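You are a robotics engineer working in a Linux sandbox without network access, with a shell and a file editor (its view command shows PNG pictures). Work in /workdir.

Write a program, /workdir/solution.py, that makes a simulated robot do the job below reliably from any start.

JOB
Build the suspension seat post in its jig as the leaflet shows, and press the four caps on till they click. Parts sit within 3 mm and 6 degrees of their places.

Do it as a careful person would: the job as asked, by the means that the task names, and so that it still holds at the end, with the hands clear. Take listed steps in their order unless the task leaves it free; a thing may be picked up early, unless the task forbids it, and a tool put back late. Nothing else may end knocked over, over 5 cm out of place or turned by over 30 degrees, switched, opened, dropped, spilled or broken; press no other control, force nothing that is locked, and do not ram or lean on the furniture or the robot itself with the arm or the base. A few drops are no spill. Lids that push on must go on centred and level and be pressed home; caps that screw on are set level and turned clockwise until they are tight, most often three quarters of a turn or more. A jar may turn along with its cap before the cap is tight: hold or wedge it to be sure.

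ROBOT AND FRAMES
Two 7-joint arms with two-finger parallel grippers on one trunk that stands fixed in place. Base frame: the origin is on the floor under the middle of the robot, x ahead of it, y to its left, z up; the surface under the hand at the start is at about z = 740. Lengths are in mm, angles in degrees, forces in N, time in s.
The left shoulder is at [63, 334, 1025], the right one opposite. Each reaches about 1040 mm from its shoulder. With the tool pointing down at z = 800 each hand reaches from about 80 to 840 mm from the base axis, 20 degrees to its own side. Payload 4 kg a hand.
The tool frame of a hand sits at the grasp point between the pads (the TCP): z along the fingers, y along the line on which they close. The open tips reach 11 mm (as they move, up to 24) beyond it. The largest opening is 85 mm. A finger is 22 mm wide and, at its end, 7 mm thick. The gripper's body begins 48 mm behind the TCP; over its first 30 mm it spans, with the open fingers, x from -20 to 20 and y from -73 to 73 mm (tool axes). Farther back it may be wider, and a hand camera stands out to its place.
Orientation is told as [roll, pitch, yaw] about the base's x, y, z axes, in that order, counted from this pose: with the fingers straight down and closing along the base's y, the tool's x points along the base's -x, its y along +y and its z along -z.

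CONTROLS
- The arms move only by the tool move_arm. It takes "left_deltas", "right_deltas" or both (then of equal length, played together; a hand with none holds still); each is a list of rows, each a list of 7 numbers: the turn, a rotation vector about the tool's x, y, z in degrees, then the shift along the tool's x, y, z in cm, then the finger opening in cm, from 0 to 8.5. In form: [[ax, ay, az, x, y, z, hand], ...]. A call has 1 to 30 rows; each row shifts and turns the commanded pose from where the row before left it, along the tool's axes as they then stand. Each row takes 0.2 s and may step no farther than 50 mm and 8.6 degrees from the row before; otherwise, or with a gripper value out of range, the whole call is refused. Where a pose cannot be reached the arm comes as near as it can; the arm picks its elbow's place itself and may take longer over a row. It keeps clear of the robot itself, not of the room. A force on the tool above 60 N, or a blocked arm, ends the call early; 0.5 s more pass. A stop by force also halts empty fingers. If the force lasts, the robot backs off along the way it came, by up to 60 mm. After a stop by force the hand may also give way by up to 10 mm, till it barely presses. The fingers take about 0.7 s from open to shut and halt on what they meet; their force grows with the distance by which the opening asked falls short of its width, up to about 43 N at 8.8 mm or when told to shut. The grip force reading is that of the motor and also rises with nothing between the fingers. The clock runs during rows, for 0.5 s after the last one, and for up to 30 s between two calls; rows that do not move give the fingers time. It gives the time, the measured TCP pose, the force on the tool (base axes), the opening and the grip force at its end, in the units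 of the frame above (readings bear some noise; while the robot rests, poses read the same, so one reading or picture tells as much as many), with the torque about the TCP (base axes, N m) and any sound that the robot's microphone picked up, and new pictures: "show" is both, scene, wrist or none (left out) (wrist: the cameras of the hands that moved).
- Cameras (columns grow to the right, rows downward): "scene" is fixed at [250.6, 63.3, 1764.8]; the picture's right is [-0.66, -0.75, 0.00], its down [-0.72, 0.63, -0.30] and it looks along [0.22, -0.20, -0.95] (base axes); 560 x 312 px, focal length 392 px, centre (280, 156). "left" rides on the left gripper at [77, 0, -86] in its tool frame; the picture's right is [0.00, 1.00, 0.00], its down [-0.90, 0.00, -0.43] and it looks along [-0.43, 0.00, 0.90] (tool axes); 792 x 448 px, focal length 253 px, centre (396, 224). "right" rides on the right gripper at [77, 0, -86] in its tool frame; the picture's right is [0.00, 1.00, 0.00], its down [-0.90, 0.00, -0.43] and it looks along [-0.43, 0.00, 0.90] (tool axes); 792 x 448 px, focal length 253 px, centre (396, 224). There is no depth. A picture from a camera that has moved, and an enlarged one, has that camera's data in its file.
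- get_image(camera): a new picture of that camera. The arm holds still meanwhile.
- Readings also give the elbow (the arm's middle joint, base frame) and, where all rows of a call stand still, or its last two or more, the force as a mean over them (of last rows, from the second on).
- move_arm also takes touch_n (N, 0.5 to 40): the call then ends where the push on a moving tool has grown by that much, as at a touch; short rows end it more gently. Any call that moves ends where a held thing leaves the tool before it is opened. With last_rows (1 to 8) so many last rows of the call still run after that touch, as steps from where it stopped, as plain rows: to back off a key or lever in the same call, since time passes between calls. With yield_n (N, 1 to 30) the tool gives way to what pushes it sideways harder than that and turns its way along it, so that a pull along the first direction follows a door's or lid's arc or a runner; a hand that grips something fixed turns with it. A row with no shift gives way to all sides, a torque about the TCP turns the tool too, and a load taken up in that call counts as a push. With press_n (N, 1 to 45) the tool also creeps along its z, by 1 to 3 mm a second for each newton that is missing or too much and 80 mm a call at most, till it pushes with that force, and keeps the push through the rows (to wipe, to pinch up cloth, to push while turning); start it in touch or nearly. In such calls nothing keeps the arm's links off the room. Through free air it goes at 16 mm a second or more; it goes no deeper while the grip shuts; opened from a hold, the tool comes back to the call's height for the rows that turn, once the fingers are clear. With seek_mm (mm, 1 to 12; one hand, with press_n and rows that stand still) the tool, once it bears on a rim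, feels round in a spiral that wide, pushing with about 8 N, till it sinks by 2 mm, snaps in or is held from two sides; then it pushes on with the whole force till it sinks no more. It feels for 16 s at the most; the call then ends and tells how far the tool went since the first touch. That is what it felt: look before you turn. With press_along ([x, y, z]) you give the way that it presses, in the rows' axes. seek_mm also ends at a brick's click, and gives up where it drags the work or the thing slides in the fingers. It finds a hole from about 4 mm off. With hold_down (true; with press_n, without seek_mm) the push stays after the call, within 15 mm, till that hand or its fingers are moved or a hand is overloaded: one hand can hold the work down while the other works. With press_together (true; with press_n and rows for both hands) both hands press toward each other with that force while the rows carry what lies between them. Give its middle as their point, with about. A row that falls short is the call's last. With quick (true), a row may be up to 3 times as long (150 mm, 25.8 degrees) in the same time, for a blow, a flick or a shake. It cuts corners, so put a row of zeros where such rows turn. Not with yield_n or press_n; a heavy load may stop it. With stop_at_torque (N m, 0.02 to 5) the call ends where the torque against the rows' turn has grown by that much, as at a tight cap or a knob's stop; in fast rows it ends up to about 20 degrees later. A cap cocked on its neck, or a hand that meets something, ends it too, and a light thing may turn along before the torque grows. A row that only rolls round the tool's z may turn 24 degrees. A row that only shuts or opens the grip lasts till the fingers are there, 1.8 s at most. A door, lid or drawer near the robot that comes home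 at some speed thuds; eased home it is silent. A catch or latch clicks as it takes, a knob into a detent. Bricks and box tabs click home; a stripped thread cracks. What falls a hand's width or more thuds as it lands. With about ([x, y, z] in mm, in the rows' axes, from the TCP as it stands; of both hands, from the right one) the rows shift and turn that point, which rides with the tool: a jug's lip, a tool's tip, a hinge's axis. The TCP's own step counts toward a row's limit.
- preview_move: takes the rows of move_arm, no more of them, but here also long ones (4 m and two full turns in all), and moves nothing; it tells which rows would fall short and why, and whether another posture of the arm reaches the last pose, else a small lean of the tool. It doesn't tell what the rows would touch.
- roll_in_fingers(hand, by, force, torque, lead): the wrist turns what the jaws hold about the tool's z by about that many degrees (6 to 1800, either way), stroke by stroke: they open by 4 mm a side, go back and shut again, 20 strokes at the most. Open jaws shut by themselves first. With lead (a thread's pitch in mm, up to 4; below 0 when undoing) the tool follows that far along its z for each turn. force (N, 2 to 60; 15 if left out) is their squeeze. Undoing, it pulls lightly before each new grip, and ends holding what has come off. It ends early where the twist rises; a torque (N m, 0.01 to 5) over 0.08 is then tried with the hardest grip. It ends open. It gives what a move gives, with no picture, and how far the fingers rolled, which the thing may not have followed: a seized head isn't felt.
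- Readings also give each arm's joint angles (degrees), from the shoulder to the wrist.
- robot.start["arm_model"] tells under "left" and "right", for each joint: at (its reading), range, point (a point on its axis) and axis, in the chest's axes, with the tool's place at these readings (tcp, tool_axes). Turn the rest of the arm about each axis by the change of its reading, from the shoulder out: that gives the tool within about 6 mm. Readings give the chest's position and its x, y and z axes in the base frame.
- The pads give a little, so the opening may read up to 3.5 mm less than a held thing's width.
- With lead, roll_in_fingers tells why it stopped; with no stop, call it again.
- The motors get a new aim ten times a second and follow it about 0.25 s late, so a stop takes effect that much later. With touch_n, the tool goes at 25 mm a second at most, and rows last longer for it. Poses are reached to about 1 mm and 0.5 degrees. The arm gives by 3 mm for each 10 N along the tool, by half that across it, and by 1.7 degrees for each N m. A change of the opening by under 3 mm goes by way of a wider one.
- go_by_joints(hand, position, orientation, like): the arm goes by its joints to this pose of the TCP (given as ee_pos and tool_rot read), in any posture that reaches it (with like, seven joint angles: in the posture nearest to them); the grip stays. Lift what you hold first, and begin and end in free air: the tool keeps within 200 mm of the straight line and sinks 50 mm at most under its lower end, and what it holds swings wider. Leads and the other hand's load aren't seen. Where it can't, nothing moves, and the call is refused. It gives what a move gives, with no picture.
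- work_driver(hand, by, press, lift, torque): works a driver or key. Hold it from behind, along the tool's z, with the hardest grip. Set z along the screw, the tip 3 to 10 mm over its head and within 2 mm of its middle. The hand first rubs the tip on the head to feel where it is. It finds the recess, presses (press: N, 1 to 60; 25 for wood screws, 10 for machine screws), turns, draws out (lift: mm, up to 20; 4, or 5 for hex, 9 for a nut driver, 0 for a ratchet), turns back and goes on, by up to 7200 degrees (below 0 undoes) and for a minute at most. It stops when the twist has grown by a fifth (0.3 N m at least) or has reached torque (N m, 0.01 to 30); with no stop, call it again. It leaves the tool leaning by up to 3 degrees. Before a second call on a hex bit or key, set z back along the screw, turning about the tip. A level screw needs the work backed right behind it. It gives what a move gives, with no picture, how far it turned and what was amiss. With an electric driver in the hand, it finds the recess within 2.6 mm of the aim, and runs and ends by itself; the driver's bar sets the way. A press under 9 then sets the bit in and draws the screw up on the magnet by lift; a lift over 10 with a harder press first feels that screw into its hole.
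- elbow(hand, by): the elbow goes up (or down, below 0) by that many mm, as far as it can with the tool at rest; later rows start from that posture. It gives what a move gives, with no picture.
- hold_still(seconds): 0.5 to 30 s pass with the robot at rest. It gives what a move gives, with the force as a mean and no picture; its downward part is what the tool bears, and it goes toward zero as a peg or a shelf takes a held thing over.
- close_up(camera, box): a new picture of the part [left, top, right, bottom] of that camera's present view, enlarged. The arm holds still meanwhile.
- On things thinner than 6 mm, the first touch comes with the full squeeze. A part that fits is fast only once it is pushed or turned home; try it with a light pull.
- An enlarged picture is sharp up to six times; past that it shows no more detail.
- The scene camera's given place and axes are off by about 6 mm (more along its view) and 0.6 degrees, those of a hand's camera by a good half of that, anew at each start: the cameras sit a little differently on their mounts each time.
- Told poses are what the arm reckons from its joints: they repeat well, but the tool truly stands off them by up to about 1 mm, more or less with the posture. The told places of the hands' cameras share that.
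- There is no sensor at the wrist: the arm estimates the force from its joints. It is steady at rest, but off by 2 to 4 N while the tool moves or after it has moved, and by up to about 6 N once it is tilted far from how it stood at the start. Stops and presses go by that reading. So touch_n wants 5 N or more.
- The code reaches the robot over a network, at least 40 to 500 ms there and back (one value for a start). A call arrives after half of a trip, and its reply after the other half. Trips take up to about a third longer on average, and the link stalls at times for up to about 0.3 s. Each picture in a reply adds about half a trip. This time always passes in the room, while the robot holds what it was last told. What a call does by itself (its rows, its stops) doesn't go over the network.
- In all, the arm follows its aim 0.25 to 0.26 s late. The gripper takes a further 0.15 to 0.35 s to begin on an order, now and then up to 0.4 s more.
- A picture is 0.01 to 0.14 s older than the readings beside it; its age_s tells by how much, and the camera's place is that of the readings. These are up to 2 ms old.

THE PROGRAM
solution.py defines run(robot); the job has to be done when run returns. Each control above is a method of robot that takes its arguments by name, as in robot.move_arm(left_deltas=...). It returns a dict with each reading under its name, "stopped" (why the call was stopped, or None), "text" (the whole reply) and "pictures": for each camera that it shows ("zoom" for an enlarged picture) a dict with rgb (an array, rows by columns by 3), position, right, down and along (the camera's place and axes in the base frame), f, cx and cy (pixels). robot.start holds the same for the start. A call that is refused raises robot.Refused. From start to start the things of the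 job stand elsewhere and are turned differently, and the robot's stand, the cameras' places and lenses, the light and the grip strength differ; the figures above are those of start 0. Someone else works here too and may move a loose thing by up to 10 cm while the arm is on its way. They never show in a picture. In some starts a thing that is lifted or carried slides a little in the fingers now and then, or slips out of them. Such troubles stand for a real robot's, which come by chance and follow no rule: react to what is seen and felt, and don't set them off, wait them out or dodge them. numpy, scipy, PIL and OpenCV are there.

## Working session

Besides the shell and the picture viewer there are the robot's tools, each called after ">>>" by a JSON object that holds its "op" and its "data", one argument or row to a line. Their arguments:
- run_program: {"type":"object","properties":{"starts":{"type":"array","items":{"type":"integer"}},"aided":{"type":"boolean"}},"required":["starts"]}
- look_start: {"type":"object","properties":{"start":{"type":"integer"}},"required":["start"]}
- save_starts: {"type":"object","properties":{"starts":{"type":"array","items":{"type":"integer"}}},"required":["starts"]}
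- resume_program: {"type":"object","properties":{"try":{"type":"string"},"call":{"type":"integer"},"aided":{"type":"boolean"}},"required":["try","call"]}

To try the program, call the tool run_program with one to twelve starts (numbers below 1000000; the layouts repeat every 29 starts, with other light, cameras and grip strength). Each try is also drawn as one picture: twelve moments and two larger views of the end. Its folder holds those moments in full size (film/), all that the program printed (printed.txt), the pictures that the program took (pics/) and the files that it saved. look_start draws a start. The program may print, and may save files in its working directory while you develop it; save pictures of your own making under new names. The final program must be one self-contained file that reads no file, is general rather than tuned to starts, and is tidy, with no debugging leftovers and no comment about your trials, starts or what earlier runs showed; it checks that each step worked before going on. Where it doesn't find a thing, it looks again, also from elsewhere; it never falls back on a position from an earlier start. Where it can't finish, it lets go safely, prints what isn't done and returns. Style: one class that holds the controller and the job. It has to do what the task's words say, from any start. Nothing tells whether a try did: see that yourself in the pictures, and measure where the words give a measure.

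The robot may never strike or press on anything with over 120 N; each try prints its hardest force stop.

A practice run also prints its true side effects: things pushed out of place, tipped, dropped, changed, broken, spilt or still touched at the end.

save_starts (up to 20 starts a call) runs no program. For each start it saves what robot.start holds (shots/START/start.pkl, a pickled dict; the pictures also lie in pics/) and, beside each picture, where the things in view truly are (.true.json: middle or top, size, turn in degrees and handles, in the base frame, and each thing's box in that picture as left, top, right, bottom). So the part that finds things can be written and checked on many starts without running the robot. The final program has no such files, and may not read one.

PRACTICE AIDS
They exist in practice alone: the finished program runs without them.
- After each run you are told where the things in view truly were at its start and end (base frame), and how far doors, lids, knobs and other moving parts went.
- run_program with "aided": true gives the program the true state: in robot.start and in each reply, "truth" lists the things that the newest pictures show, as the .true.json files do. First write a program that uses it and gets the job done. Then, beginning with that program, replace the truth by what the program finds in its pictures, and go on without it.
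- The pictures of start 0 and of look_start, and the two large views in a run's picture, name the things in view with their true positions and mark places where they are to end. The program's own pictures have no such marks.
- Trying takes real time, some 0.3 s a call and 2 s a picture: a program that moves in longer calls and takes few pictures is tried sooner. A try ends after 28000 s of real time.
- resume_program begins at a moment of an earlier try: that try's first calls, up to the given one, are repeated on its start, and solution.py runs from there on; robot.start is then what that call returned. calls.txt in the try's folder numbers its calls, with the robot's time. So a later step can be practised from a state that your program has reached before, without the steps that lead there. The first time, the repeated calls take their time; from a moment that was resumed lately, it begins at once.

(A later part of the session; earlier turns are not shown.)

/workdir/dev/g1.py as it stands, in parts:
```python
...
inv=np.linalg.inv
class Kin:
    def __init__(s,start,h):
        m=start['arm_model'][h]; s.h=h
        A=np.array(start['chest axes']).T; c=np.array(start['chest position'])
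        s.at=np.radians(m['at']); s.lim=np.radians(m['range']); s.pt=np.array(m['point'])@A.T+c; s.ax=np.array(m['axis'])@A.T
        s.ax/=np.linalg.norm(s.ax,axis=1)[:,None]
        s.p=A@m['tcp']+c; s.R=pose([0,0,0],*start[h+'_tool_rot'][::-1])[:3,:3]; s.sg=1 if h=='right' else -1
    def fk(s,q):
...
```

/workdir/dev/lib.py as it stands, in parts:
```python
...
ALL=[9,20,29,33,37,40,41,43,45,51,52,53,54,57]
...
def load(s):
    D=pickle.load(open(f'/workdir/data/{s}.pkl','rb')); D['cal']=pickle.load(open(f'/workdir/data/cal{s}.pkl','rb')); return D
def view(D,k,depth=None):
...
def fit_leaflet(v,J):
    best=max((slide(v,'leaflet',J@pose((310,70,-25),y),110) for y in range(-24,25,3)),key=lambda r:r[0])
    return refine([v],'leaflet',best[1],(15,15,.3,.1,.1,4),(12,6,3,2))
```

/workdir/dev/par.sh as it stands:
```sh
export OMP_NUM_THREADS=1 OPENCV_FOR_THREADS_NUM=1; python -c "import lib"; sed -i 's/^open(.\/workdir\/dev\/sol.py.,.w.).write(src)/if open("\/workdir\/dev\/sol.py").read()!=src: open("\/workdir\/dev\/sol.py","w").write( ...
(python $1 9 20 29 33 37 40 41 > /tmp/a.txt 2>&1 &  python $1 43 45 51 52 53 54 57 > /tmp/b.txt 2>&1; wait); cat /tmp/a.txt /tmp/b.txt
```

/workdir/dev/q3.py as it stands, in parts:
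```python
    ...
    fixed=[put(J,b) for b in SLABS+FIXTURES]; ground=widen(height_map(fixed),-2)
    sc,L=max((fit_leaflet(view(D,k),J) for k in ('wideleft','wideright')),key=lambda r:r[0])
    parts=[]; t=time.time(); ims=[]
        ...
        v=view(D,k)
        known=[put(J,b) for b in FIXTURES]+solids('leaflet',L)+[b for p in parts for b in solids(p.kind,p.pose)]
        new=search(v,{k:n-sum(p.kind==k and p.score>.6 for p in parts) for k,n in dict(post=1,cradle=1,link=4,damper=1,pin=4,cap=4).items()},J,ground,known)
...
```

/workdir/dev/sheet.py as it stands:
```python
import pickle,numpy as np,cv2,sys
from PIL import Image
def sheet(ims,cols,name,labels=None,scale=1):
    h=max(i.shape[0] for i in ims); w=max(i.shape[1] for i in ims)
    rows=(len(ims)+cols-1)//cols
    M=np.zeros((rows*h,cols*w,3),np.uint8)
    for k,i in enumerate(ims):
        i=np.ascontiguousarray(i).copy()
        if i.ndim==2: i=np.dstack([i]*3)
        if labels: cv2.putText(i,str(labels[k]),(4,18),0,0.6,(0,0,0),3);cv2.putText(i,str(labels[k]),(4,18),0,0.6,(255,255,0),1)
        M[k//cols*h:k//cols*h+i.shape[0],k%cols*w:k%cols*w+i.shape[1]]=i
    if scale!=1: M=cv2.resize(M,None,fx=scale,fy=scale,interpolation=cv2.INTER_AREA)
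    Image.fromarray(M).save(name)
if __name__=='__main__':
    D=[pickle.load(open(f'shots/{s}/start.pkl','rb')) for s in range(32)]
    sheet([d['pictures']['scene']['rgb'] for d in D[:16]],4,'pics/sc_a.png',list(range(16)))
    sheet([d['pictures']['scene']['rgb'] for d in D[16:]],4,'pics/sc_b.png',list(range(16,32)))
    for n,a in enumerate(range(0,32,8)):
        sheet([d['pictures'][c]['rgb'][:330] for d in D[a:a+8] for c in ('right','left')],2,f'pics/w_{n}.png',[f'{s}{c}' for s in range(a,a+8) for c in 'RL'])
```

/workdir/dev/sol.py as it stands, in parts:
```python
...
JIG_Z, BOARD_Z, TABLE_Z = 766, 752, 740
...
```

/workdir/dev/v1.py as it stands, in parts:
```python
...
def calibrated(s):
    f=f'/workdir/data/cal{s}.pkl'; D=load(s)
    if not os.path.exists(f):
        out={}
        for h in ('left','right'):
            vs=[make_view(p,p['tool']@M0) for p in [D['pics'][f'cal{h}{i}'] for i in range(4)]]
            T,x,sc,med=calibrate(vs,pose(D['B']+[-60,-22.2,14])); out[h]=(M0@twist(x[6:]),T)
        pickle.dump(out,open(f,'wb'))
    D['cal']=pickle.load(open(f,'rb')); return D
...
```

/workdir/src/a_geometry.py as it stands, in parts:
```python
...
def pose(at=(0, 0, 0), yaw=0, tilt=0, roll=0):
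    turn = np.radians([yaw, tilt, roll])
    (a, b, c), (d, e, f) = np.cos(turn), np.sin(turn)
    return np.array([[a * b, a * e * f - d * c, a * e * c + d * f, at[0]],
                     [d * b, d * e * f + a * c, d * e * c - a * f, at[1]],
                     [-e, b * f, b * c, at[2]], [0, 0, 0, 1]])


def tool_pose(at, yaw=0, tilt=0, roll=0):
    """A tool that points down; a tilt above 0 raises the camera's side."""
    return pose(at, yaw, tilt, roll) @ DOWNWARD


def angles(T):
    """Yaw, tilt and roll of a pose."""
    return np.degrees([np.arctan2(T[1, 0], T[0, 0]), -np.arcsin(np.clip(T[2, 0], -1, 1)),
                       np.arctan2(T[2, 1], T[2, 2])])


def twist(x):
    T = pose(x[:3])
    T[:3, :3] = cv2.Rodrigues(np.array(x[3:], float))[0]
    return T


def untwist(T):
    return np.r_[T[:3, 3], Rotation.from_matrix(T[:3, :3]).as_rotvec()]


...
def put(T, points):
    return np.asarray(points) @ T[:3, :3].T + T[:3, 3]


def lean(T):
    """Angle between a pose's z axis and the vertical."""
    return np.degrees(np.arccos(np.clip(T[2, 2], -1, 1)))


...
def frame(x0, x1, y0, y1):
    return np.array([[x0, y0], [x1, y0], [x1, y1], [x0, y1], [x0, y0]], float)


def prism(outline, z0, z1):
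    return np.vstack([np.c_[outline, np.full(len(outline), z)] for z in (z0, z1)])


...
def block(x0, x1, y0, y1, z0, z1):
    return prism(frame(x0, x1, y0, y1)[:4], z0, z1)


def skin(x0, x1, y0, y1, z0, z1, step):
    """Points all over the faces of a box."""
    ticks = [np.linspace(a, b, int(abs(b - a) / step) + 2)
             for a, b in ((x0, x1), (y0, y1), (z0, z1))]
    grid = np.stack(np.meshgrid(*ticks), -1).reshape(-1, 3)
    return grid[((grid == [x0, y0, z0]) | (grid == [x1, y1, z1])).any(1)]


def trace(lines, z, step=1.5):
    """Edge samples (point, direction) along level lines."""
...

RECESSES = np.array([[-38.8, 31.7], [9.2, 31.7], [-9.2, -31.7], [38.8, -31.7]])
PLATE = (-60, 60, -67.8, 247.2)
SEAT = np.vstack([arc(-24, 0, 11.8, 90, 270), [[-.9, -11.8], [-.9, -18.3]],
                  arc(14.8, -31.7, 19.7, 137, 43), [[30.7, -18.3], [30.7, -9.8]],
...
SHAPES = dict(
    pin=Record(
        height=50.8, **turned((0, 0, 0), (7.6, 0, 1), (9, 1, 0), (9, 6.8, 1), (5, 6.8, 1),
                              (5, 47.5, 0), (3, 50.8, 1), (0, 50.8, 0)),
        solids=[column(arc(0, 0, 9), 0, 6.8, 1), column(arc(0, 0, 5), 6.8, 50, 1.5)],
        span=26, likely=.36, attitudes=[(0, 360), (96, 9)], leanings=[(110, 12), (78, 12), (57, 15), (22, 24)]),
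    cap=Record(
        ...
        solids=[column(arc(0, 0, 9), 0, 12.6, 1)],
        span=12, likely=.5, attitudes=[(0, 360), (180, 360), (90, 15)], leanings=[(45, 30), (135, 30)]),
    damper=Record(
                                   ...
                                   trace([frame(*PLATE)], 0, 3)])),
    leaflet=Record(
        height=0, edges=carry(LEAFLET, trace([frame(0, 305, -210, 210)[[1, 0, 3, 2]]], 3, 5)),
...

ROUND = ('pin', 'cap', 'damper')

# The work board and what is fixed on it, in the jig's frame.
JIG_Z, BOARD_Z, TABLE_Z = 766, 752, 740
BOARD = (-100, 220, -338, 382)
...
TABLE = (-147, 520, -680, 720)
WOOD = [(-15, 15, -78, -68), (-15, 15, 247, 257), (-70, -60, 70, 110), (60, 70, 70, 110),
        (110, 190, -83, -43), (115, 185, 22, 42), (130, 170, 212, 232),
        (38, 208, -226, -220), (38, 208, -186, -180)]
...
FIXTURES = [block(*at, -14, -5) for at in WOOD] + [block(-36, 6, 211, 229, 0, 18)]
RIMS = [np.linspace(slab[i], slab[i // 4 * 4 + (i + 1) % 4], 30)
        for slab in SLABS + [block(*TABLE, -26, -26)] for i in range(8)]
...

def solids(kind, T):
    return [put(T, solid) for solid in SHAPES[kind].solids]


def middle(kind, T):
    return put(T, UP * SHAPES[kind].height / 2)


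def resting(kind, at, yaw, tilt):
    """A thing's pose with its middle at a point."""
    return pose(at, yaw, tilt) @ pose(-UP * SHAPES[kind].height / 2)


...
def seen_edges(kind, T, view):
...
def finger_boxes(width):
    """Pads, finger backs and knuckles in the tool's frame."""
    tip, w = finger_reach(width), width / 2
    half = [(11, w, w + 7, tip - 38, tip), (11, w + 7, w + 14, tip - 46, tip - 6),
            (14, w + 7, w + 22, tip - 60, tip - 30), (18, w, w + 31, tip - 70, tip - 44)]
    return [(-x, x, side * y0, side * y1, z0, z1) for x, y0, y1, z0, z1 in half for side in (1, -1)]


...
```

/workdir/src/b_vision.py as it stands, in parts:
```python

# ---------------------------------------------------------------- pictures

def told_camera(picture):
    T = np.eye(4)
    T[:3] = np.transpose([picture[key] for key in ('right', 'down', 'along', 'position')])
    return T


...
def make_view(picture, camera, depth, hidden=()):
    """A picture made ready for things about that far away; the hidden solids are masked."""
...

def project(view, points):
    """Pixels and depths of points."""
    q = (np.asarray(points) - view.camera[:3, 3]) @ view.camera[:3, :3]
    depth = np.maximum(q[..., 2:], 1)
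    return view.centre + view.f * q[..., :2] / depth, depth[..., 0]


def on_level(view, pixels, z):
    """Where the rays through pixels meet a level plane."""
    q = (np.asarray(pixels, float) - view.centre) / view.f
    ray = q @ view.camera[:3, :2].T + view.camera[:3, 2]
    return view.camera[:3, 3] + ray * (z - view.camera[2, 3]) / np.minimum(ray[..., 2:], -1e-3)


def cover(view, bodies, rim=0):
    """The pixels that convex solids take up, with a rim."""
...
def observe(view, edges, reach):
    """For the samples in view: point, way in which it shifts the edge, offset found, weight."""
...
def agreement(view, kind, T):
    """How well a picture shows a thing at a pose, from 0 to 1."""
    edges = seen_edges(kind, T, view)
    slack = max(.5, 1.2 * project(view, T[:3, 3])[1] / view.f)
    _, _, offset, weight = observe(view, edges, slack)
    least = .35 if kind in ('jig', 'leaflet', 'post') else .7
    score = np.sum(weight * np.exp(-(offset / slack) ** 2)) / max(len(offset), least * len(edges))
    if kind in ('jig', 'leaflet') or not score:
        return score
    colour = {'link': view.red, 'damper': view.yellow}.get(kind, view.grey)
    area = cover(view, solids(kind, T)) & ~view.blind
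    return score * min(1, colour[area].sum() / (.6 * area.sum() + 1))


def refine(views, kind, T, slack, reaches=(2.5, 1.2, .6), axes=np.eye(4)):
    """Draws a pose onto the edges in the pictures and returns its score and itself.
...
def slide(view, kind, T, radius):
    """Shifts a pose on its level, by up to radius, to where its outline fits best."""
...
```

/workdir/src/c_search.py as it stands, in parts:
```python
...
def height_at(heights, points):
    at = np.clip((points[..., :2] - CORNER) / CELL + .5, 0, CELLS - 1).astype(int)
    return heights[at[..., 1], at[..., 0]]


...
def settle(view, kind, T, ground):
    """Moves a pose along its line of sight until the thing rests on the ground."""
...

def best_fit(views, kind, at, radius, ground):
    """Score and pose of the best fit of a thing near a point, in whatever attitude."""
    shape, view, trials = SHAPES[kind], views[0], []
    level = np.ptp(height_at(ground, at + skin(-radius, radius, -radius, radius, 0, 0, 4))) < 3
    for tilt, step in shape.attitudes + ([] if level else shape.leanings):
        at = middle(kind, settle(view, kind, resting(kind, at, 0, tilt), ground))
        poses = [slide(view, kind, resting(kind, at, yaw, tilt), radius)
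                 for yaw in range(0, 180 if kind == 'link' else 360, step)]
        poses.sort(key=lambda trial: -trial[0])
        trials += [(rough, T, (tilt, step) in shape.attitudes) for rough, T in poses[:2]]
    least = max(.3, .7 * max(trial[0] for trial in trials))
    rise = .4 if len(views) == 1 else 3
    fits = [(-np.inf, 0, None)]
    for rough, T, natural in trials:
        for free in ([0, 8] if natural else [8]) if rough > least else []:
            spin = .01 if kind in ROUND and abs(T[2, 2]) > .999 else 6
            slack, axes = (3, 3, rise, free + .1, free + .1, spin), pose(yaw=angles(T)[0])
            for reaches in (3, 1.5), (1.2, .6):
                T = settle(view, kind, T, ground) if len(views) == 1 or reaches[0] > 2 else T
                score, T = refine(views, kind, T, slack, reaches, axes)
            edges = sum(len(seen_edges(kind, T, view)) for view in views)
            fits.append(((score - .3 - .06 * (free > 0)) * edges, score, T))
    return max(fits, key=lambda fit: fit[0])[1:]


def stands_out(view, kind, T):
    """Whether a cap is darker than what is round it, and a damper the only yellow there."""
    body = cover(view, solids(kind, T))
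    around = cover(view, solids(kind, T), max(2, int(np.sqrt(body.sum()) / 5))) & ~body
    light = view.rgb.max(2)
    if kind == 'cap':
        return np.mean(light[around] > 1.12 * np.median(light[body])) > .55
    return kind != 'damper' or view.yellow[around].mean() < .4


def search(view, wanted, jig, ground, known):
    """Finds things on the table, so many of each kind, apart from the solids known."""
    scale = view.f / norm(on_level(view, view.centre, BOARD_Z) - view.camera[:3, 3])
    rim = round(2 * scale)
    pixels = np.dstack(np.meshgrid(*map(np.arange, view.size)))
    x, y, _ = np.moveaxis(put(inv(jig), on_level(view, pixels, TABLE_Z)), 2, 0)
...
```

View /workdir/pics/s45.png

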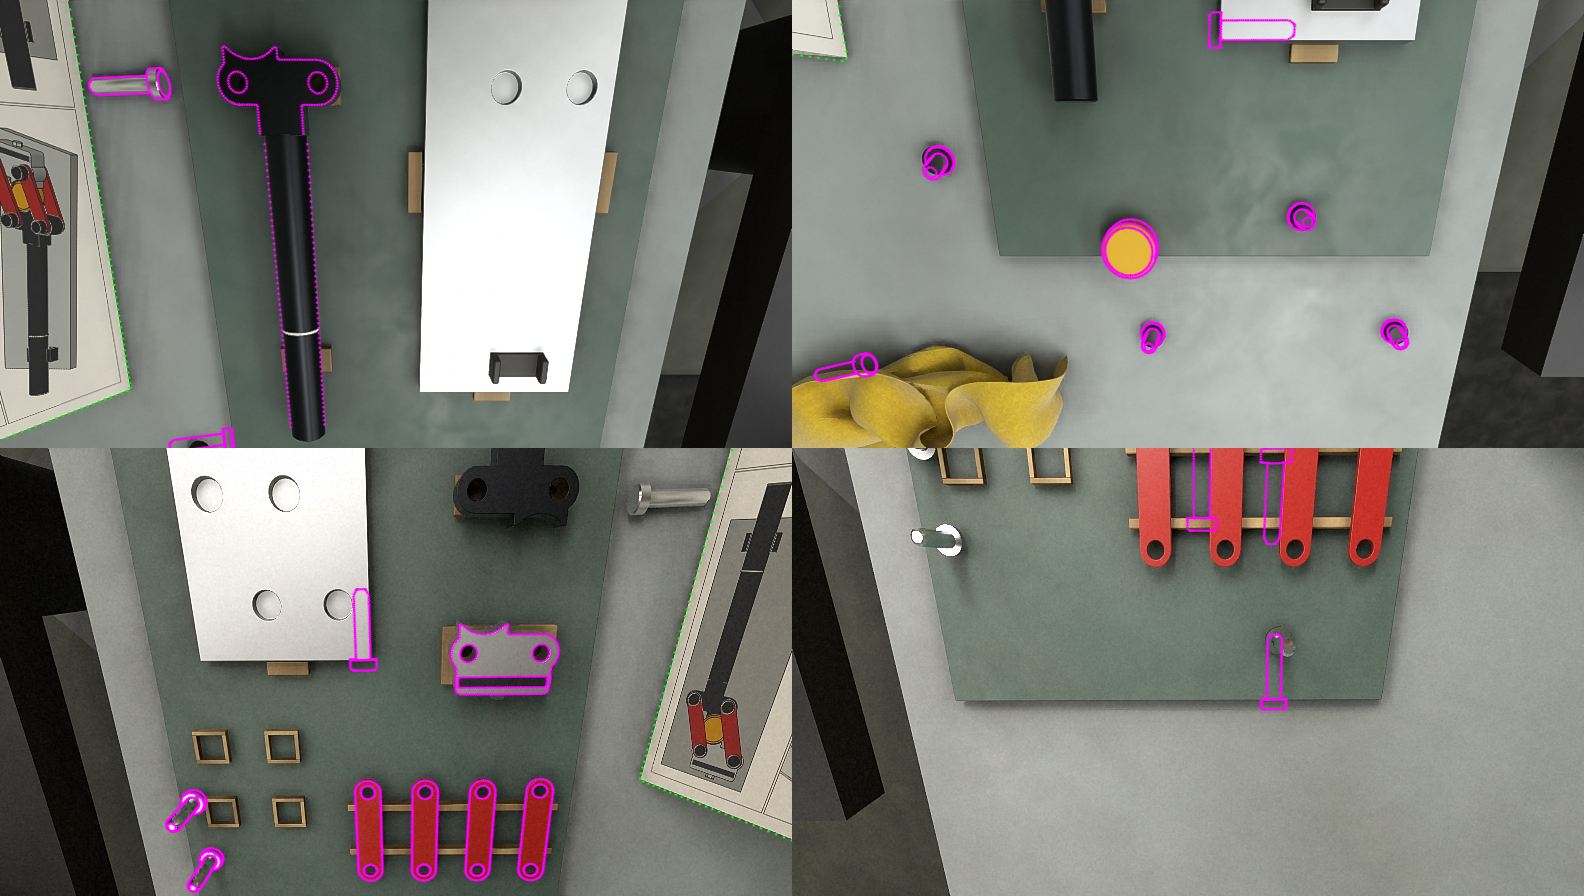

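```bash
cd /workdir && python - <<'E'
p='/workdir/src/c_search.py'; s=open(p).read()
s=s[:s.index("def best_fit")]+'''def best_fit(views, kind, at, radius, ground):
    """Score and pose of the best fit of a thing near a point, in whatever attitude."""
    shape, view, trials = SHAPES[kind], views[0], []
    level = np.ptp(height_at(ground, at + skin(-radius, radius, -radius, radius, 0, 0, 4))) < 3
    for tilt, step in shape.attitudes + ([] if level else shape.leanings):
        at = middle(kind, settle(view, kind, resting(kind, at, 0, tilt), ground))
        poses = [slide(view, kind, resting(kind, at, yaw, tilt), radius)
                 for yaw in range(0, 180 if kind == 'link' else 360, step)]
        poses.sort(key=lambda trial: -trial[0])
        trials += [(rough, T, (tilt, step) in shape.attitudes) for rough, T in poses[:2]]
    least = max(.25, .65 * max(trial[0] for trial in trials))
    rise = .4 if len(views) == 1 else 3
    fits = [(-np.inf, 0, None)]
    for rough, T, natural in trials:
        for free in ([0, 8] if natural else [8]) if rough > least else []:
            spin = .01 if kind in ROUND and abs(T[2, 2]) > .999 else 6
            slack, axes = (3, 3, rise, free + .1, free + .1, spin), pose(yaw=angles(T)[0])
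            for reaches in (3, 1.5), (1.2, .6):
                T = settle(view, kind, T, ground) if len(views) == 1 or reaches[0] > 2 else T
                score, T = refine(views, kind, T, slack, reaches, axes)
            fits.append((score - .07 * (free > 0) + .1 * (lean(T) > 120), score, T))
    return max(fits, key=lambda fit: fit[0])[1:]


def stands_out(view, kind, T):
    """Whether a cap is darker than what is round it, and a damper the only yellow there."""
    body = cover(view, solids(kind, T))
    around = cover(view, solids(kind, T), max(2, int(np.sqrt(body.sum()) / 5))) & ~body
    light = view.rgb.max(2)
    if kind == 'cap':
        return np.mean(light[around] > 1.12 * np.median(light[body])) > .55
    return kind != 'damper' or view.yellow[around].mean() < .4


def search(view, wanted, jig, ground, known):
    """Finds things on the table, so many of each kind, apart from the solids known."""
    scale = view.f / norm(on_level(view, view.centre, BOARD_Z) - view.camera[:3, 3])
    rim, found = round(1.8 * scale), []
    pixels = np.dstack(np.meshgrid(*map(np.arange, view.size)))
    x, y, _ = np.moveaxis(put(inv(jig), on_level(view, pixels, TABLE_Z)), 2, 0)
    table = (x > TABLE[0]) & (x < TABLE[1]) & (y > TABLE[2]) & (y < TABLE[3])
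    view = without(view, cover(view, known + [put(jig, line) for line in RIMS], rim))
    for kinds in ['link'], ['damper'], ['post', 'cradle'], ['pin', 'cap']:
        size = int(SHAPES[kinds[-1]].span * scale) | 1
        edges = view.grey & (cv2.resize(np.max(view.clear, 0), tuple(view.size)) > .45)
        mask = {'link': view.red, 'damper': view.yellow}.get(kinds[0], edges) & table & ~view.blind
        mass = cv2.GaussianBlur(np.float32(mask), (0, 0), size / 3)
        for _ in range(20):
            _, top, _, seed = cv2.minMaxLoc(mass * ~view.blind)
            if top < .1:
                break
            cv2.circle(mass, seed, size, 0, -1)
            at = on_level(view, seed, height_at(ground, on_level(view, seed, BOARD_Z)) + 8)
            fits = []
            for kind in kinds:
                if sum(part.kind == kind and part.score > .6 for part in found) < wanted[kind]:
                    score, T = best_fit([view], kind, at, SHAPES[kind].span + 5, ground)
                    if score > SHAPES[kind].likely and stands_out(view, kind, T):
                        fits.append(Record(kind=kind, pose=T, score=score))
            if fits:
                found.append(max(fits, key=lambda part: part.score - SHAPES[part.kind].likely))
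                view = without(view, cover(view, solids(found[-1].kind, found[-1].pose), rim))
    return found
'''
open(p,'w').write(s)
p='/workdir/src/b_vision.py'; s=open(p).read()
s=s.replace('''def project(''','''def without(view, mask):
    """The view with more of its pixels hidden."""
    small = cv2.resize(np.uint8(mask), view.clear[0].shape[::-1]) == 0
    return Record(**{**vars(view), 'blind': view.blind | mask, 'clear': view.clear * small,
                     'tensor': view.tensor * ~mask[..., None]})


def project(''',1)
open(p,'w').write(s)
p='/workdir/src/a_geometry.py'; s=open(p).read()
s=s.replace("span=26, likely=.36","span=26, likely=.3").replace("span=12, likely=.5","span=12, likely=.42")
open(p,'w').write(s)
E
cd dev; sh par.sh q3.py
```

```text
9 leaf 0.98 43s po56 ca83 ca96 T12/0 F:pin41 F:pin33 F:pin35 F:pin33 da63 ca91 F:cap43 ca84 E4 T77/0 F:pin31 F:pin33 F:pin30 li73 E5 T18/0 li77 E3 li78 li80 pi44 pi41 pi53 E10 F:pin36 F:pin33 F:pin34 pi61 F:pin33 F:pin34 MISS:cradle/0
20 leaf 0.79 37s F:pin34 F:pin35 F:pin54 F:pin57 ca58 pi63 ca93 F:pin30 F:cap65 F:cap68 F:pin33 F:cap68 F:pin35 F:pin33 F:pin35 F:pin37 F:pin39 F:pin39 F:pin33 da70 F:post58 F:pin57 F:pin34 F:pin32 F:pin32 F:pin49 F:pin33 F:pin34 li86 E4 T9/0 li88 E3 li85 li87 pi44 F:pin47 F:pin37 F:pin45 F:pin33 F:pin36 F:pin31 F:pin47 F:pin33 F:pin37 F:pin35 F:pin32 F:pin32 F:pin36 F:pin52 F:pin59 F:pin30 F:pin36 F:pin34 F:pin52 F:pin36 F:pin31 F:pin33 F:pin35 F:pin30 F:pin37 F:pin34 MISS:pin/0 MISS:pin/0 MISS:post/0 MISS:cradle/0 MISS:cap/180 MISS:cap/180
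29 leaf 0.98 32s po59 ca87 ca89 F:pin36 da74 F:cap44 ca94 ca87 T0/180 F:pin30 li83 E4 li82 li77 li84 pi47 F:pin41 F:pin38 pi38 F:pin35 pi57 F:pin45 F:pin34 pi30 F:pin30 F:pin33 F:pin35 F:pin31 F:pin33 F:pin30 F:pin35 F:pin33 F:pin31 F:pin34 F:pin38 MISS:cradle/0
33 leaf 0.97 41s po56 ca45 pi46 E5 F:pin32 F:pin32 F:pin40 F:pin30 da69 ca69 ca95 F:cap43 ca93 F:cap44 ca51 E5 F:pin45 li78 E4 T10/0 li79 E3 li78 li83 pi47 pi48 F:pin33 F:pin35 F:pin30 F:pin32 F:pin43 MISS:pin/0 MISS:cradle/0
37 leaf 0.98 32s po62 ca92 ca93 F:pin38 F:pin40 F:pin31 F:pin34 da77 F:pin31 F:cap48 F:cap42 F:pin35 F:cap49 F:pin33 ca92 F:pin35 ca46 E4 T0/180 F:pin45 F:cap51 li84 E3 T8/0 li80 li84 li86 pi60 pi47 F:pin30 pi47 pi69 F:cap67 F:pin42 F:pin38 F:pin36 F:pin39 F:pin37 F:pin32 F:pin36 F:pin43 F:pin36 F:pin34 F:pin38 F:pin36 F:pin30 F:pin39 MISS:cradle/0
40 leaf 0.45 42s F:pin50 F:cap65 F:pin45 F:pin34 F:cap65 F:cap45 F:cap84 F:cap91 pi74 F:pin30 F:pin31 F:pin37 F:pin32 F:pin33 F:pin33 F:pin48 F:pin34 F:pin31 F:pin32 da68 F:pin43 F:pin34 F:pin36 li78 li82 li79 E4 T12/0 li81 pi42 pi51 F:pin33 F:pin38 F:pin37 F:pin44 F:pin31 F:pin32 F:pin35 F:pin37 pi55 F:pin34 F:pin34 F:pin35 F:pin30 F:pin32 F:pin36 F:pin48 F:pin34 F:pin35 F:pin35 F:pin30 MISS:post/0 MISS:cradle/0 MISS:cap/89 MISS:cap/0 MISS:cap/90 MISS:cap/0
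41 leaf 0.97 31s po61 ca76 ca89 F:pin33 da79 ca93 F:cap43 ca81 F:pin31 F:pin31 li80 li82 li81 E3 T10/0 li84 T8/0 pi72 pi43 F:pin40 F:pin44 F:pin40 F:pin36 F:pin37 F:pin39 F:pin30 pi58 F:pin39 pi56 F:pin36 F:pin31 F:pin30 MISS:cradle/0
43 leaf 0.97 30s po63 ca92 ca85 ca51 E11 T82/0 ca77 F:pin39 F:pin32 da70 F:cap47 F:pin31 F:cap48 F:pin30 ca89 F:pin30 F:pin40 F:pin32 F:pin39 li61 li73 E4 T13/0 li68 li73 pi57 E14 pi32 F:pin31 F:pin41 F:pin47 F:pin34 pi43 pi47 pi30 E8 F:pin35 F:pin37 MISS:cradle/0
45 leaf 0.99 33s po68 pi51 F:pin30 F:pin31 F:pin41 F:pin30 F:pin34 F:pin37 F:pin31 F:pin33 F:pin32 pi33 E11 da69 ca95 F:cap45 ca96 F:pin39 ca97 F:cap43 ca96 F:pin35 li79 E4 li80 E6 T8/0 li83 E4 li88 E4 pi64 E3 F:pin40 pi47 E12 F:pin36 F:pin38 F:pin35 F:pin45 pi35 E4 F:pin37 F:pin36 F:pin34 MISS:cradle/0
51 leaf 0.77 31s po66 ca94 ca88 F:pin31 F:pin30 da51 E13 F:cap47 F:cap42 ca96 F:pin30 F:cap42 F:pin33 F:cap63 li79 E4 T12/0 li73 li79 li82 pi58 pi51 pi43 F:pin34 pi42 F:pin36 F:pin30 F:pin33 F:pin33 F:pin32 F:pin48 F:pin31 F:pin44 F:pin32 F:pin34 F:pin40 F:pin32 F:pin37 MISS:cradle/0 MISS:cap/180
52 leaf 0.99 31s F:pin52 F:pin36 F:pin55 F:pin57 F:pin40 F:pin39 ca93 F:pin35 ca95 F:pin31 F:cap93 pi36 E11 T21/0 ca91 F:pin44 F:pin32 F:pin49 da77 po72 F:pin51 F:pin33 F:pin36 li80 E5 T12/0 li78 li82 li87 pi57 E3 pi59 F:pin37 pi45 F:pin37 F:pin36 F:pin38 F:pin32 F:pin33 F:pin32 F:pin33 F:pin43 F:pin40 F:pin32 F:pin45 F:pin35 F:pin32 F:pin46 F:pin45 F:pin32 MISS:cradle/0 MISS:cap/0
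53 leaf 0.98 28s po63 E3 ca89 E4 T17/180 ca80 F:pin31 F:pin37 F:pin35 F:pin36 F:cap46 da71 ca94 ca70 F:pin32 F:pin30 li80 E4 T14/0 li77 li80 li81 pi49 pi48 pi61 F:pin34 F:pin37 F:pin34 F:pin32 pi69 F:pin32 F:pin33 F:pin41 F:pin34 F:pin40 F:pin32 F:pin30 MISS:cradle/0
54 leaf 0.97 26s po67 ca70 pi53 ca96 F:pin34 F:pin35 da74 ca95 E15 T26/0 ca97 F:pin30 F:pin30 li75 li71 li73 E4 li73 E5 T13/0 F:pin41 pi33 pi49 F:pin31 F:pin35 F:pin34 F:pin38 F:pin37 pi35 F:pin34 F:pin38 F:pin37 F:pin32 F:pin31 F:pin33 F:pin31 F:pin35 F:pin31 F:pin35 F:pin34 F:pin30 F:pin35 F:pin37 F:pin30 MISS:pin/96 MISS:cradle/0
57 leaf 0.98 34s da78 po68 ca74 ca43 E7 T90/180 F:pin32 F:cap49 F:cap46 ca96 ca97 F:pin34 ca97 F:pin41 li74 li77 li74 E4 T12/0 li78 pi41 F:pin33 F:pin38 F:pin37 pi37 E8 T19/0 pi61 F:pin47 pi35 F:pin39 F:pin53 F:pin49 F:pin49 F:pin32 F:pin35 F:pin34 F:pin39 F:pin31 F:pin36 F:pin32 MISS:cradle/0
```

View /workdir/pics/s57.png

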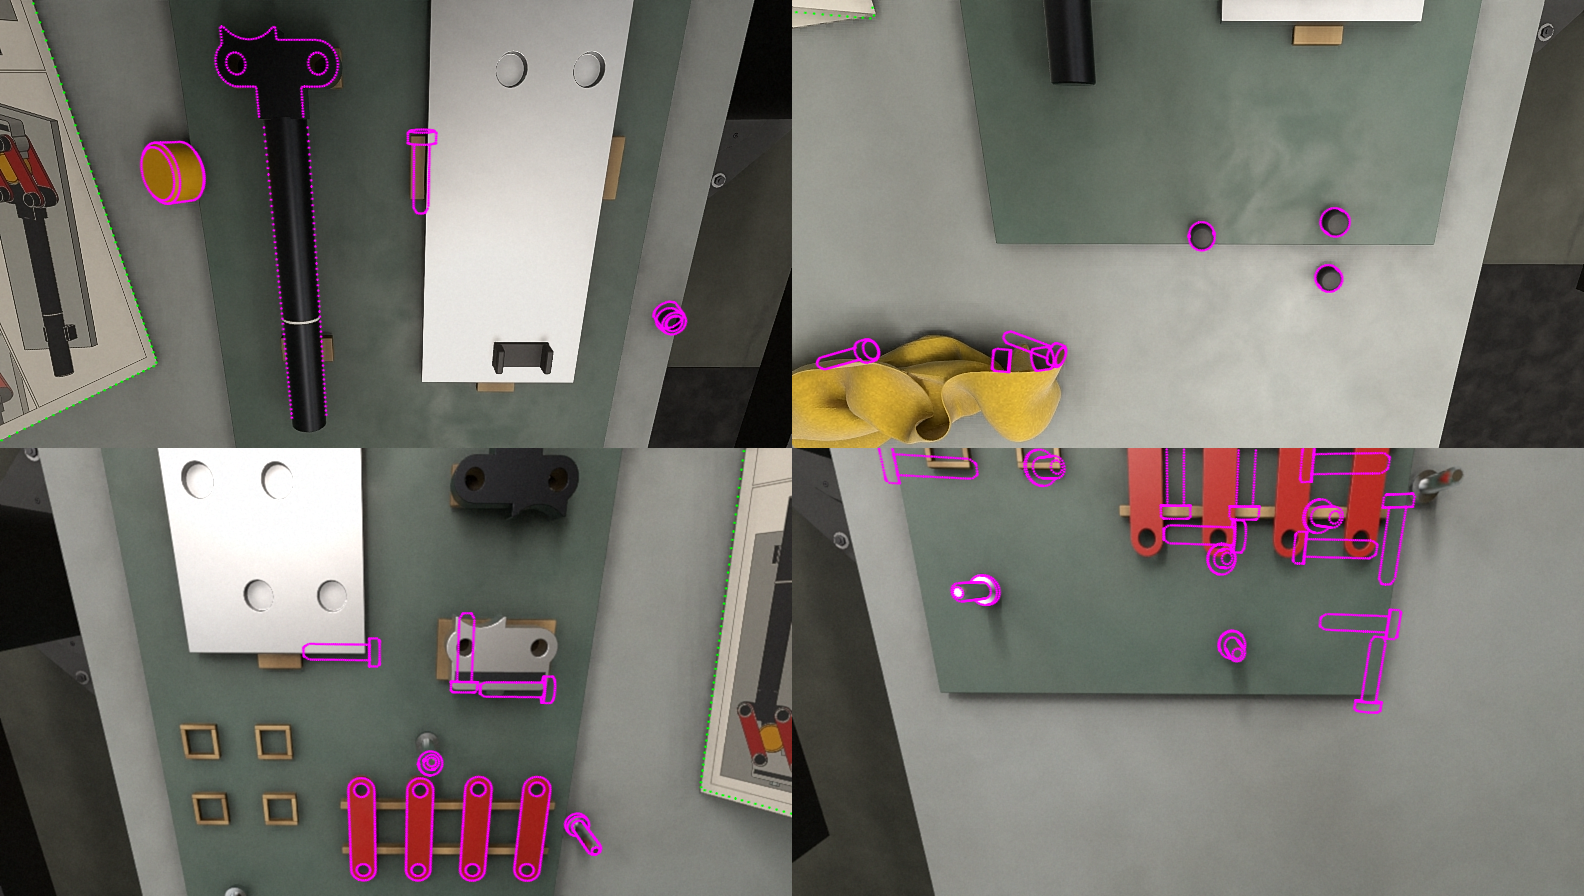

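```bash
cd /workdir && wc -l src/*.py && python - <<'E'
import sys; sys.path.insert(0,'dev')
from lib import *
for s in ALL:
    D=load(s); J=D['cal']['right'][1]; print(s,D['B'],J[:3,3].round(1),angles(J).round(1),(D['cal']['left'][1][:3,3]-J[:3,3]).round(1))
E
```

```text
  264 src/a_geometry.py
  166 src/b_vision.py
  130 src/c_search.py
  560 total
9 [440.   0. 752.] [379.2 -21.6 765.9] [ 0.2 -0.  -0. ] [ 0.7  0.  -0.4]
20 [590. -49. 752.] [530.3 -72.  765.9] [ 0.4 -0.  -0. ] [ 0.1 -0.2  0.1]
29 [ 440. -150.  752.] [ 379.9 -171.8  766.1] [ 0.2 -0.   0. ] [0.5 0.4 0.1]
33 [440.   0. 752.] [380.1 -21.7 765.9] [0.2 0.  0. ] [-0.1 -0.3  0. ]
37 [ 390. -100.  752.] [ 330.2 -122.2  765.9] [ 0.2 -0.  -0. ] [ 0.6 -0.2  0.1]
40 [540.   0. 752.] [480.2 -21.9 766. ] [ 0.1 -0.  -0. ] [0.  0.1 0.1]
41 [390. -50. 752.] [330.  -71.6 766.1] [ 0. -0. -0.] [0.7 0.1 0. ]
43 [390.  50. 752.] [329.8  28.3 766. ] [ 0.1 -0.  -0. ] [ 0.4 -0.3 -0.1]
45 [440.   0. 752.] [379.7 -20.6 765.6] [ 0.5 -0.   0. ] [ 0.8 -1.3  0.1]
51 [ 540. -100.  752.] [ 479.9 -121.9  765.9] [-0.2 -0.   0. ] [ 0.3 -0.2  0.4]
52 [390. -50. 752.] [329.4 -71.2 765.9] [ 0.5 -0.  -0. ] [ 0.7 -0.4  0.5]
53 [ 390. -100.  752.] [ 329.9 -121.9  765.9] [ 0.1 -0.  -0. ] [1.3 0.1 0. ]
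54 [440.   0. 752.] [379.8 -20.9 765.7] [ 0.1 -0.   0. ] [-0.1 -1.   0.1]
57 [490.  50. 752.] [429.3  27.4 765.9] [-0.5  0.   0. ] [ 1.1  0.1 -0. ]
```

```bash
cd /workdir && cat >> src/b_vision.py <<'E'


def locate_jig(view, rough):
    """Score and pose of the jig in one picture, up to 30 mm and 4 degrees from a rough pose."""
    trials = [slide(view, 'jig', rough @ pose(yaw=yaw), 30) for yaw in np.arange(-4, 5)]
    T = max(trials, key=lambda trial: trial[0])[1]
    return refine([view], 'jig', T, (4, 4, 8, 1, 1, 2), (4, 3, 2, 1, .6))


def calibrate(sightings, mount, jig):
    """The camera's true place on the hand and the jig's, from pairs of view and jig pose."""
    samples = []
    for view, T in sightings:
        points, way, offset, weight = observe(view, seen_edges('jig', T, view), .8)
        way = way @ view.camera[:3, :3]
        offset += np.sum(way * put(inv(view.camera), points), 1)
        samples.append((view.tool, put(inv(T), points), way, offset, np.sqrt(weight)))
    level = pose((*jig[:2, 3], JIG_Z), angles(jig)[0])

    def errors(x):
        out = [x * [.6, .6, .6, 400, 400, 400, 0, 0, 50, 5000, 5000, 0]]
        for tool, points, way, offset, weight in samples:
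            seen = put(inv(tool @ mount @ twist(x[:6])) @ level @ twist(x[6:]), points)
            out.append(weight * (np.sum(seen * way, 1) - offset))
        return np.concatenate(out)

    x = least_squares(errors, np.zeros(12), x_scale='jac').x
    return mount @ twist(x[:6]), level @ twist(x[6:])
E
cd dev && cat > q4.py <<'E'
from lib import *
for s in map(int,sys.argv[1:]):
    D=load(s); out={}; line=str(s)
    J0=pose(D['B']+[-60+9,-22.2-14,14],2)
    for h in ('left','right'):
        S=D['start']; m0=inv(tool_pose(S[h+'_ee_pos'],*S[h+'_tool_rot'][::-1]))@told_camera(S['pictures'][h])
        sg=[];sc=[];J=J0
        for k in [f'tile{h}0']+[f'cal{h}{i}' for i in range(4)]:
            p=D['pics'][k]; cam=p['tool']@m0
            v=make_view(p,cam,cam[2,3]-760,[put(p['tool'],block(*b)) for b in finger_boxes(p['width'])]); v.tool=p['tool']
            c,T=locate_jig(v,J); sc.append(c); sg.append((v,T))
            if k[0]=='t': J=pose((*T[:2,3],766),angles(T)[0])
        m,J=calibrate(sg,m0,J); out[h]=(m,J)
        res=[untwist(inv(inv(v.tool@m)@J)@inv(v.camera)@T)[:2] for v,T in sg]
        line+=' %s sc %s J %s yaw %.2f res %s'%(h[0],(np.array(sc)*100).astype(int),(J[:3,3]-D['B']-[-60,-22.2,14]).round(1),angles(J)[0],norm(res,axis=1).round(1))
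    print(line); pickle.dump(out,open(f'/workdir/data/cal{s}.pkl','wb'))
E
sh par.sh q4.py
```

```text
9 l sc [89 78 82 85 85] J [-0.1  0.6 -0. ] yaw -0.03 res [0.3 0.2 0.1 0.2 0.4] r sc [82 79 79 85 85] J [-0.8  0.7 -0. ] yaw 0.10 res [0.1 0.2 0.  0.1 0.5]
20 l sc [90 76 80 85 86] J [ 0.3 -0.9  0. ] yaw -0.02 res [0.2 0.2 0.  0.2 0.4] r sc [83 83 79 83 83] J [ 0.3 -0.7 -0. ] yaw 0.08 res [0.4 0.4 0.2 0.2 0.4]
29 l sc [91 76 78 86 85] J [0.3 0.7 0. ] yaw 0.02 res [0.3 0.4 0.2 0.4 0.1] r sc [79 81 79 84 84] J [-0.2  0.5  0. ] yaw 0.31 res [0.3 0.2 0.1 0.1 0.1]
33 l sc [90 77 81 86 83] J [-0.   0.2 -0. ] yaw -0.05 res [0.3 0.1 0.1 0.2 0.2] r sc [81 81 81 85 84] J [ 0.1  0.5 -0. ] yaw 0.30 res [0.1 0.3 0.2 0.2 0.5]
37 l sc [91 75 79 87 85] J [ 0.8 -0.1  0. ] yaw 0.03 res [0.4 0.1 0.1 0.1 0.1] r sc [79 81 78 83 83] J [ 0.2  0.2 -0. ] yaw 0.03 res [0.3 0.3 0.1 0.2 0.2]
40 l sc [90 76 77 83 85] J [0.1 0.5 0. ] yaw 0.38 res [0.1 0.3 0.3 0.1 0.7] r sc [81 80 80 85 85] J [0.3 0.3 0. ] yaw 0.13 res [0.2 0.5 0.3 0.3 0.5]
41 l sc [89 73 79 83 83] J [0.7 0.7 0. ] yaw 0.15 res [0.1 0.4 0.1 0.1 1. ] r sc [78 78 77 82 82] J [0.1 0.7 0. ] yaw 0.04 res [0.3 0.2 0.1 0.3 0.8]
43 l sc [91 78 83 86 86] J [ 0.1  0.2 -0. ] yaw 0.20 res [0.1 0.4 0.2 0.2 0.4] r sc [79 73 78 84 82] J [-0.2  0.6 -0. ] yaw -0.04 res [0.1 0.1 0.1 0.1 0.5]
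45 l sc [91 78 79 85 86] J [ 0.4  0.3 -0. ] yaw 0.03 res [0.4 0.3 0.1 0.4 0.2] r sc [77 76 78 82 83] J [-0.3  1.6 -0. ] yaw 0.59 res [0.3 0.6 0.1 0.1 0.2]
51 l sc [92 77 79 85 86] J [0.2 0.2 0. ] yaw -0.01 res [0.2 0.3 0.3 0.5 0.3] r sc [82 81 82 85 85] J [-0.2  0.4 -0. ] yaw -0.23 res [0.1 0.1 0.2 0.1 0.2]
52 l sc [91 74 53 85 86] J [0.  0.5 0. ] yaw 0.39 res [0.  0.2 0.5 0.4 0.4] r sc [81 82 80 84 84] J [-0.6  1.1 -0. ] yaw 0.17 res [0.2 0.2 0.1 0.1 0.3]
53 l sc [92 76 80 86 84] J [ 1.1  0.3 -0. ] yaw 0.23 res [0.6 0.2 0.5 0.2 0.4] r sc [80 79 83 86 86] J [-0.1  0.4 -0. ] yaw 0.00 res [0.1 0.1 0.2 0.4 0.6]
54 l sc [89 77 79 84 83] J [-0.3  0.4 -0. ] yaw 0.16 res [0.2 0.2 0.3 0.2 0.2] r sc [76 79 83 82 86] J [-0.2  1.4 -0. ] yaw 0.13 res [0.2 0.1 0.2 0.1 0.5]
57 l sc [89 76 78 83 85] J [ 0.4 -0.3 -0. ] yaw 0.10 res [0.6 0.7 0.6 0.7 0.5] r sc [77 79 82 83 83] J [-0.8 -0.3 -0. ] yaw -0.19 res [0.2 0.4 0.2 0.2 0.2]
```

```bash
cd /workdir && python - <<'E'
p='/workdir/src/c_search.py'; s=open(p).read()
s=s[:s.index("def search(")]+'''def clutter(view):
    """Solids for yellow things too large to be the damper."""
    count, labels, stats, _ = cv2.connectedComponentsWithStats(np.uint8(view.yellow))
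    bodies = []
    for label in np.flatnonzero(stats[1:, cv2.CC_STAT_AREA] > 300) + 1:
        hull = cv2.convexHull(cv2.findNonZero(np.uint8(labels == label)))[:, 0]
        outline = on_level(view, hull, TABLE_Z + 25)[:, :2]
        if cv2.contourArea(np.float32(outline)) > 3500:
            bodies.append(prism(outline, TABLE_Z, TABLE_Z + 60))
    return bodies


def search(view, wanted, jig, ground, known):
    """Finds things on the table, so many of each kind, apart from the solids known."""
    scale = view.f / norm(on_level(view, view.centre, BOARD_Z) - view.camera[:3, 3])
    rim, found = round(2.2 * scale), []
    pixels = np.dstack(np.meshgrid(*map(np.arange, view.size)))
    x, y, _ = np.moveaxis(put(inv(jig), on_level(view, pixels, TABLE_Z)), 2, 0)
    table = (x > TABLE[0]) & (x < TABLE[1]) & (y > TABLE[2]) & (y < TABLE[3])
    view = without(view, cover(view, known, rim))
    for kinds in ['link'], ['damper'], ['post', 'cradle'], ['pin', 'cap']:
        lines = cover(view, [put(jig, body) for body in RIMS + FIXTURES], rim)
        edges = view.grey & ~lines & (cv2.resize(np.max(view.clear, 0), tuple(view.size)) > .45)
        if 'pin' in kinds:
            view = without(view, lines | cover(view, clutter(view), 2 * rim))
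        mask = {'link': view.red, 'damper': view.yellow}.get(kinds[0], edges) & table & ~view.blind
        size = int(SHAPES[kinds[-1]].span * scale) | 1
        mass = cv2.GaussianBlur(np.float32(mask), (0, 0), size / 3)
        for _ in range(20):
            _, top, _, seed = cv2.minMaxLoc(mass * ~view.blind)
            if top < .1:
                break
            cv2.circle(mass, seed, size, 0, -1)
            at = on_level(view, seed, height_at(ground, on_level(view, seed, BOARD_Z)) + 8)
            fits = []
            for kind in kinds:
                if sum(part.kind == kind and part.score > .6 for part in found) < wanted[kind]:
                    score, T = best_fit([view], kind, at, SHAPES[kind].span + 5, ground)
                    if score > SHAPES[kind].likely and stands_out(view, kind, T):
                        fits.append(Record(kind=kind, pose=T, score=score))
            if fits:
                found.append(max(fits, key=lambda part: part.score - SHAPES[part.kind].likely))
                view = without(view, cover(view, solids(found[-1].kind, found[-1].pose), rim))
    return found
'''
open(p,'w').write(s)
p='/workdir/src/b_vision.py'; s=open(p).read()
s+='''

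def register(view, jig):
    """Shifts a far view's camera so that the board lies in it where it is known to be."""
    T = refine([view], 'board', jig, (3, 3, 1, .2, .2, .6), (6, 4, 2, 1))[1]
    view.camera = jig @ inv(T) @ view.camera
'''
s=s.replace("least = .35 if kind in ('jig', 'leaflet', 'post') else .7","least = .7 if kind in ROUND + ('link', 'cradle') else .35").replace("if kind in ('jig', 'leaflet') or not score:","if kind not in NEEDED or not score:")
open(p,'w').write(s)
p='/workdir/src/a_geometry.py'; s=open(p).read()
i=s.index("# The work board and"); j=s.index("\n\ndef solids(")
blockk=s[i:j]; s=s[:i]+s[j:]
s=s.replace("PLATE = (-60, 60, -67.8, 247.2)\n","")
k=s.index("RECESSES = np.array"); e=s.index("\n",k)+1
rec=s[k:e]; s=s[:k]+blockk.replace("JIG_Z, BOARD_Z","%sPLATE = (-60, 60, -67.8, 247.2)\nJIG_Z, BOARD_Z"%rec,1)+"\n"+s[e:]
s=s.replace("    leaflet=Record(","""    board=Record(
        height=0, edges=np.vstack([trace([frame(*BOARD)], -14, 6), trace([frame(*PLATE)], 0, 6),
                                   trace([frame(*at) for at in WOOD], -5, 6)])),
    leaflet=Record(""")
s=s.replace("ROUND = (","NEEDED = dict(link=4, damper=1, post=1, cradle=1, pin=4, cap=4)\nROUND = (")
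open(p,'w').write(s)
p='/workdir/dev/q3.py'; s=open(p).read()
s=s.replace("known=[put(J,b) for b in FIXTURES]+","register(v,J); known=")
s=s.replace("""    sc,L=max((fit_leaflet(view(D,k),J) for k in ('wideleft','wideright')),key=lambda r:r[0])""","""    ws=[view(D,k) for k in ('wideleft','wideright')]
    for v in ws: register(v,J)
    sc,L=max((fit_leaflet(v,J) for v in ws),key=lambda r:r[0])""")
s=s.replace("known=solids('leaflet',L)+","L=refine([v],'leaflet',L,(3,3,.3,.1,.1,.5),(6,3,2))[1]; known=solids('leaflet',L)+")
open(p,'w').write(s)
E
cd dev; sh par.sh q3.py
```

```text
9 leaf 0.98 52s po57 ca95 E4 T13/0 ca74 ca42 E7 T33/0 da72 ca91 ca58 F:cap47 ca47 F:pin33 F:cap50 F:pin31 F:pin40 li74 E5 T18/0 li76 E3 li74 li79 cr89 F:pin37 pi48 E13 T26/0 pi62 E7 T22/0 F:pin34 F:pin33 pi60 pi32 E9 F:pin32 F:pin33 F:pin34
20 leaf 0.96 34s po64 ca55 pi61 ca93 pi64 F:cap42 da68 F:pin68 ca79 F:pin37 F:pin30 F:pin35 F:pin34 F:cap65 li84 E3 T9/0 li79 li84 li86 cr93 pi43 pi45 E15 T31/0 F:cap61 F:pin34 F:pin35 F:pin34 F:pin38 F:pin31 F:pin34 F:pin37 F:pin34 F:pin30 F:pin38 F:pin38 F:pin34 MISS:cap/180
29 leaf 0.98 25s po61 ca86 ca95 T8/0 da72 ca93 ca86 T0/180 F:pin30 F:pin31 li81 E4 li77 li80 li81 cr93 pi46 F:pin41 pi37 F:pin33 F:pin35 pi56 F:pin35 F:pin30 F:pin32 F:pin35 F:pin36 F:pin32 F:pin34 F:pin30 F:pin38 F:pin34 F:pin38 F:pin36 MISS:pin/0
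33 leaf 0.97 40s po57 F:pin31 pi47 E4 F:pin34 da66 ca67 ca95 ca92 F:cap44 ca48 E5 F:cap58 li77 E4 T10/0 li71 li75 li78 cr87 pi47 pi48 F:pin32 F:pin30 F:cap62 MISS:pin/0 MISS:cap/0
37 leaf 0.98 26s po61 ca92 ca92 ca43 E4 F:pin30 da76 F:cap56 ca70 ca91 F:pin43 F:pin31 F:pin34 li82 E3 T8/0 li79 li81 li82 cr94 pi60 pi47 pi47 pi65 F:pin44 F:pin31 F:pin32 F:pin31 F:pin38 F:pin31 F:pin43 F:pin39 F:pin35 F:pin34 F:pin39 F:pin31 F:pin31 F:pin30
40 leaf 0.82 23s po60 pi69 ca51 E5 T101/90 ca91 F:pin34 da64 ca93 ca57 ca53 F:cap67 li78 E4 T12/0 li76 li73 li80 cr90 pi43 pi51 F:cap50 F:cap67 F:pin36 F:pin32 F:pin30 pi56 F:pin38 F:pin33 F:pin33 F:pin32 F:pin31 F:pin34 F:pin36 F:pin32
41 leaf 0.97 28s po58 ca77 ca89 F:pin42 da50 ca91 ca74 li80 E3 T9/0 li78 li82 li84 cr93 pi64 pi42 F:pin32 pi58 pi57 F:pin30 F:pin32 F:pin34
43 leaf 0.98 26s po62 ca68 ca84 E6 T53/0 ca74 F:pin30 da70 F:pin35 ca87 F:pin30 F:pin33 li59 li72 E4 T13/0 li63 li68 cr78 pi51 E14 pi30 F:pin43 pi43 pi48 pi31 E8 F:pin30
45 leaf 0.99 27s po68 pi49 E5 F:pin36 F:pin34 F:pin32 da67 E5 ca94 E6 F:cap44 ca95 E5 F:pin31 ca97 E5 ca95 E5 F:pin31 F:pin33 li76 E3 li78 E6 T9/0 li79 li83 cr92 E3 pi62 pi42 E11 pi36 E3 F:pin42 F:pin31
51 leaf 0.77 38s po65 ca92 ca79 ca94 F:pin34 F:pin35 li78 E4 T12/0 li72 li75 li78 cr89 pi59 pi50 pi42 pi42 F:pin32 F:pin37 F:pin33 F:pin34 F:cap64 F:pin32 F:pin30 MISS:damper/0 MISS:cap/180
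52 leaf 0.99 31s F:pin51 F:pin33 F:pin57 F:pin53 F:pin38 F:cap83 ca94 ca95 F:pin31 F:pin44 pi34 E13 T22/0 F:pin30 F:cap62 F:pin51 F:pin31 da76 po73 F:pin51 F:pin32 F:pin30 li78 E4 T12/0 li76 li78 li83 cr91 pi57 pi58 pi44 F:pin32 F:pin39 F:pin35 F:pin34 F:pin31 F:pin32 F:pin34 F:pin30 F:pin34 F:pin32 F:pin32 F:pin40 F:pin32 MISS:cap/0 MISS:cap/0
53 leaf 0.98 34s po62 ca83 E4 T89/180 ca84 da68 ca93 ca69 F:pin39 F:pin37 li79 E4 T13/0 li73 li75 li79 cr89 pi49 pi47 pi59 F:pin32 F:pin30 F:pin34 F:pin37 pi69 F:pin30 F:pin41 F:pin31 F:pin36 F:pin34
54 leaf 0.35 25s po64 pi52 ca96 ca63 T0/180 F:pin30 da74 ca95 E12 T26/0 ca97 F:pin35 F:pin33 F:pin34 F:pin35 F:pin37 li71 E3 li73 E5 T13/0 li70 li65 cr79 F:pin40 pi35 pi50 F:pin33 F:pin32 F:pin34 F:pin33 pi41 F:pin31 F:pin35 F:pin35 F:pin32 F:pin33 F:pin32 F:pin31 F:pin40 F:pin30 F:pin36 F:pin30 MISS:pin/96
57 leaf 0.98 22s da80 po64 ca81 T0/180 F:pin36 ca97 ca96 ca97 F:pin32 F:pin33 li73 E4 T13/0 li76 li70 li74 cr86 pi41 F:pin36 pi58 pi36 F:pin33 F:pin35 F:pin36 F:pin32 F:pin35 F:pin31 F:pin36 F:pin40 F:pin37 F:pin32 MISS:pin/0
```

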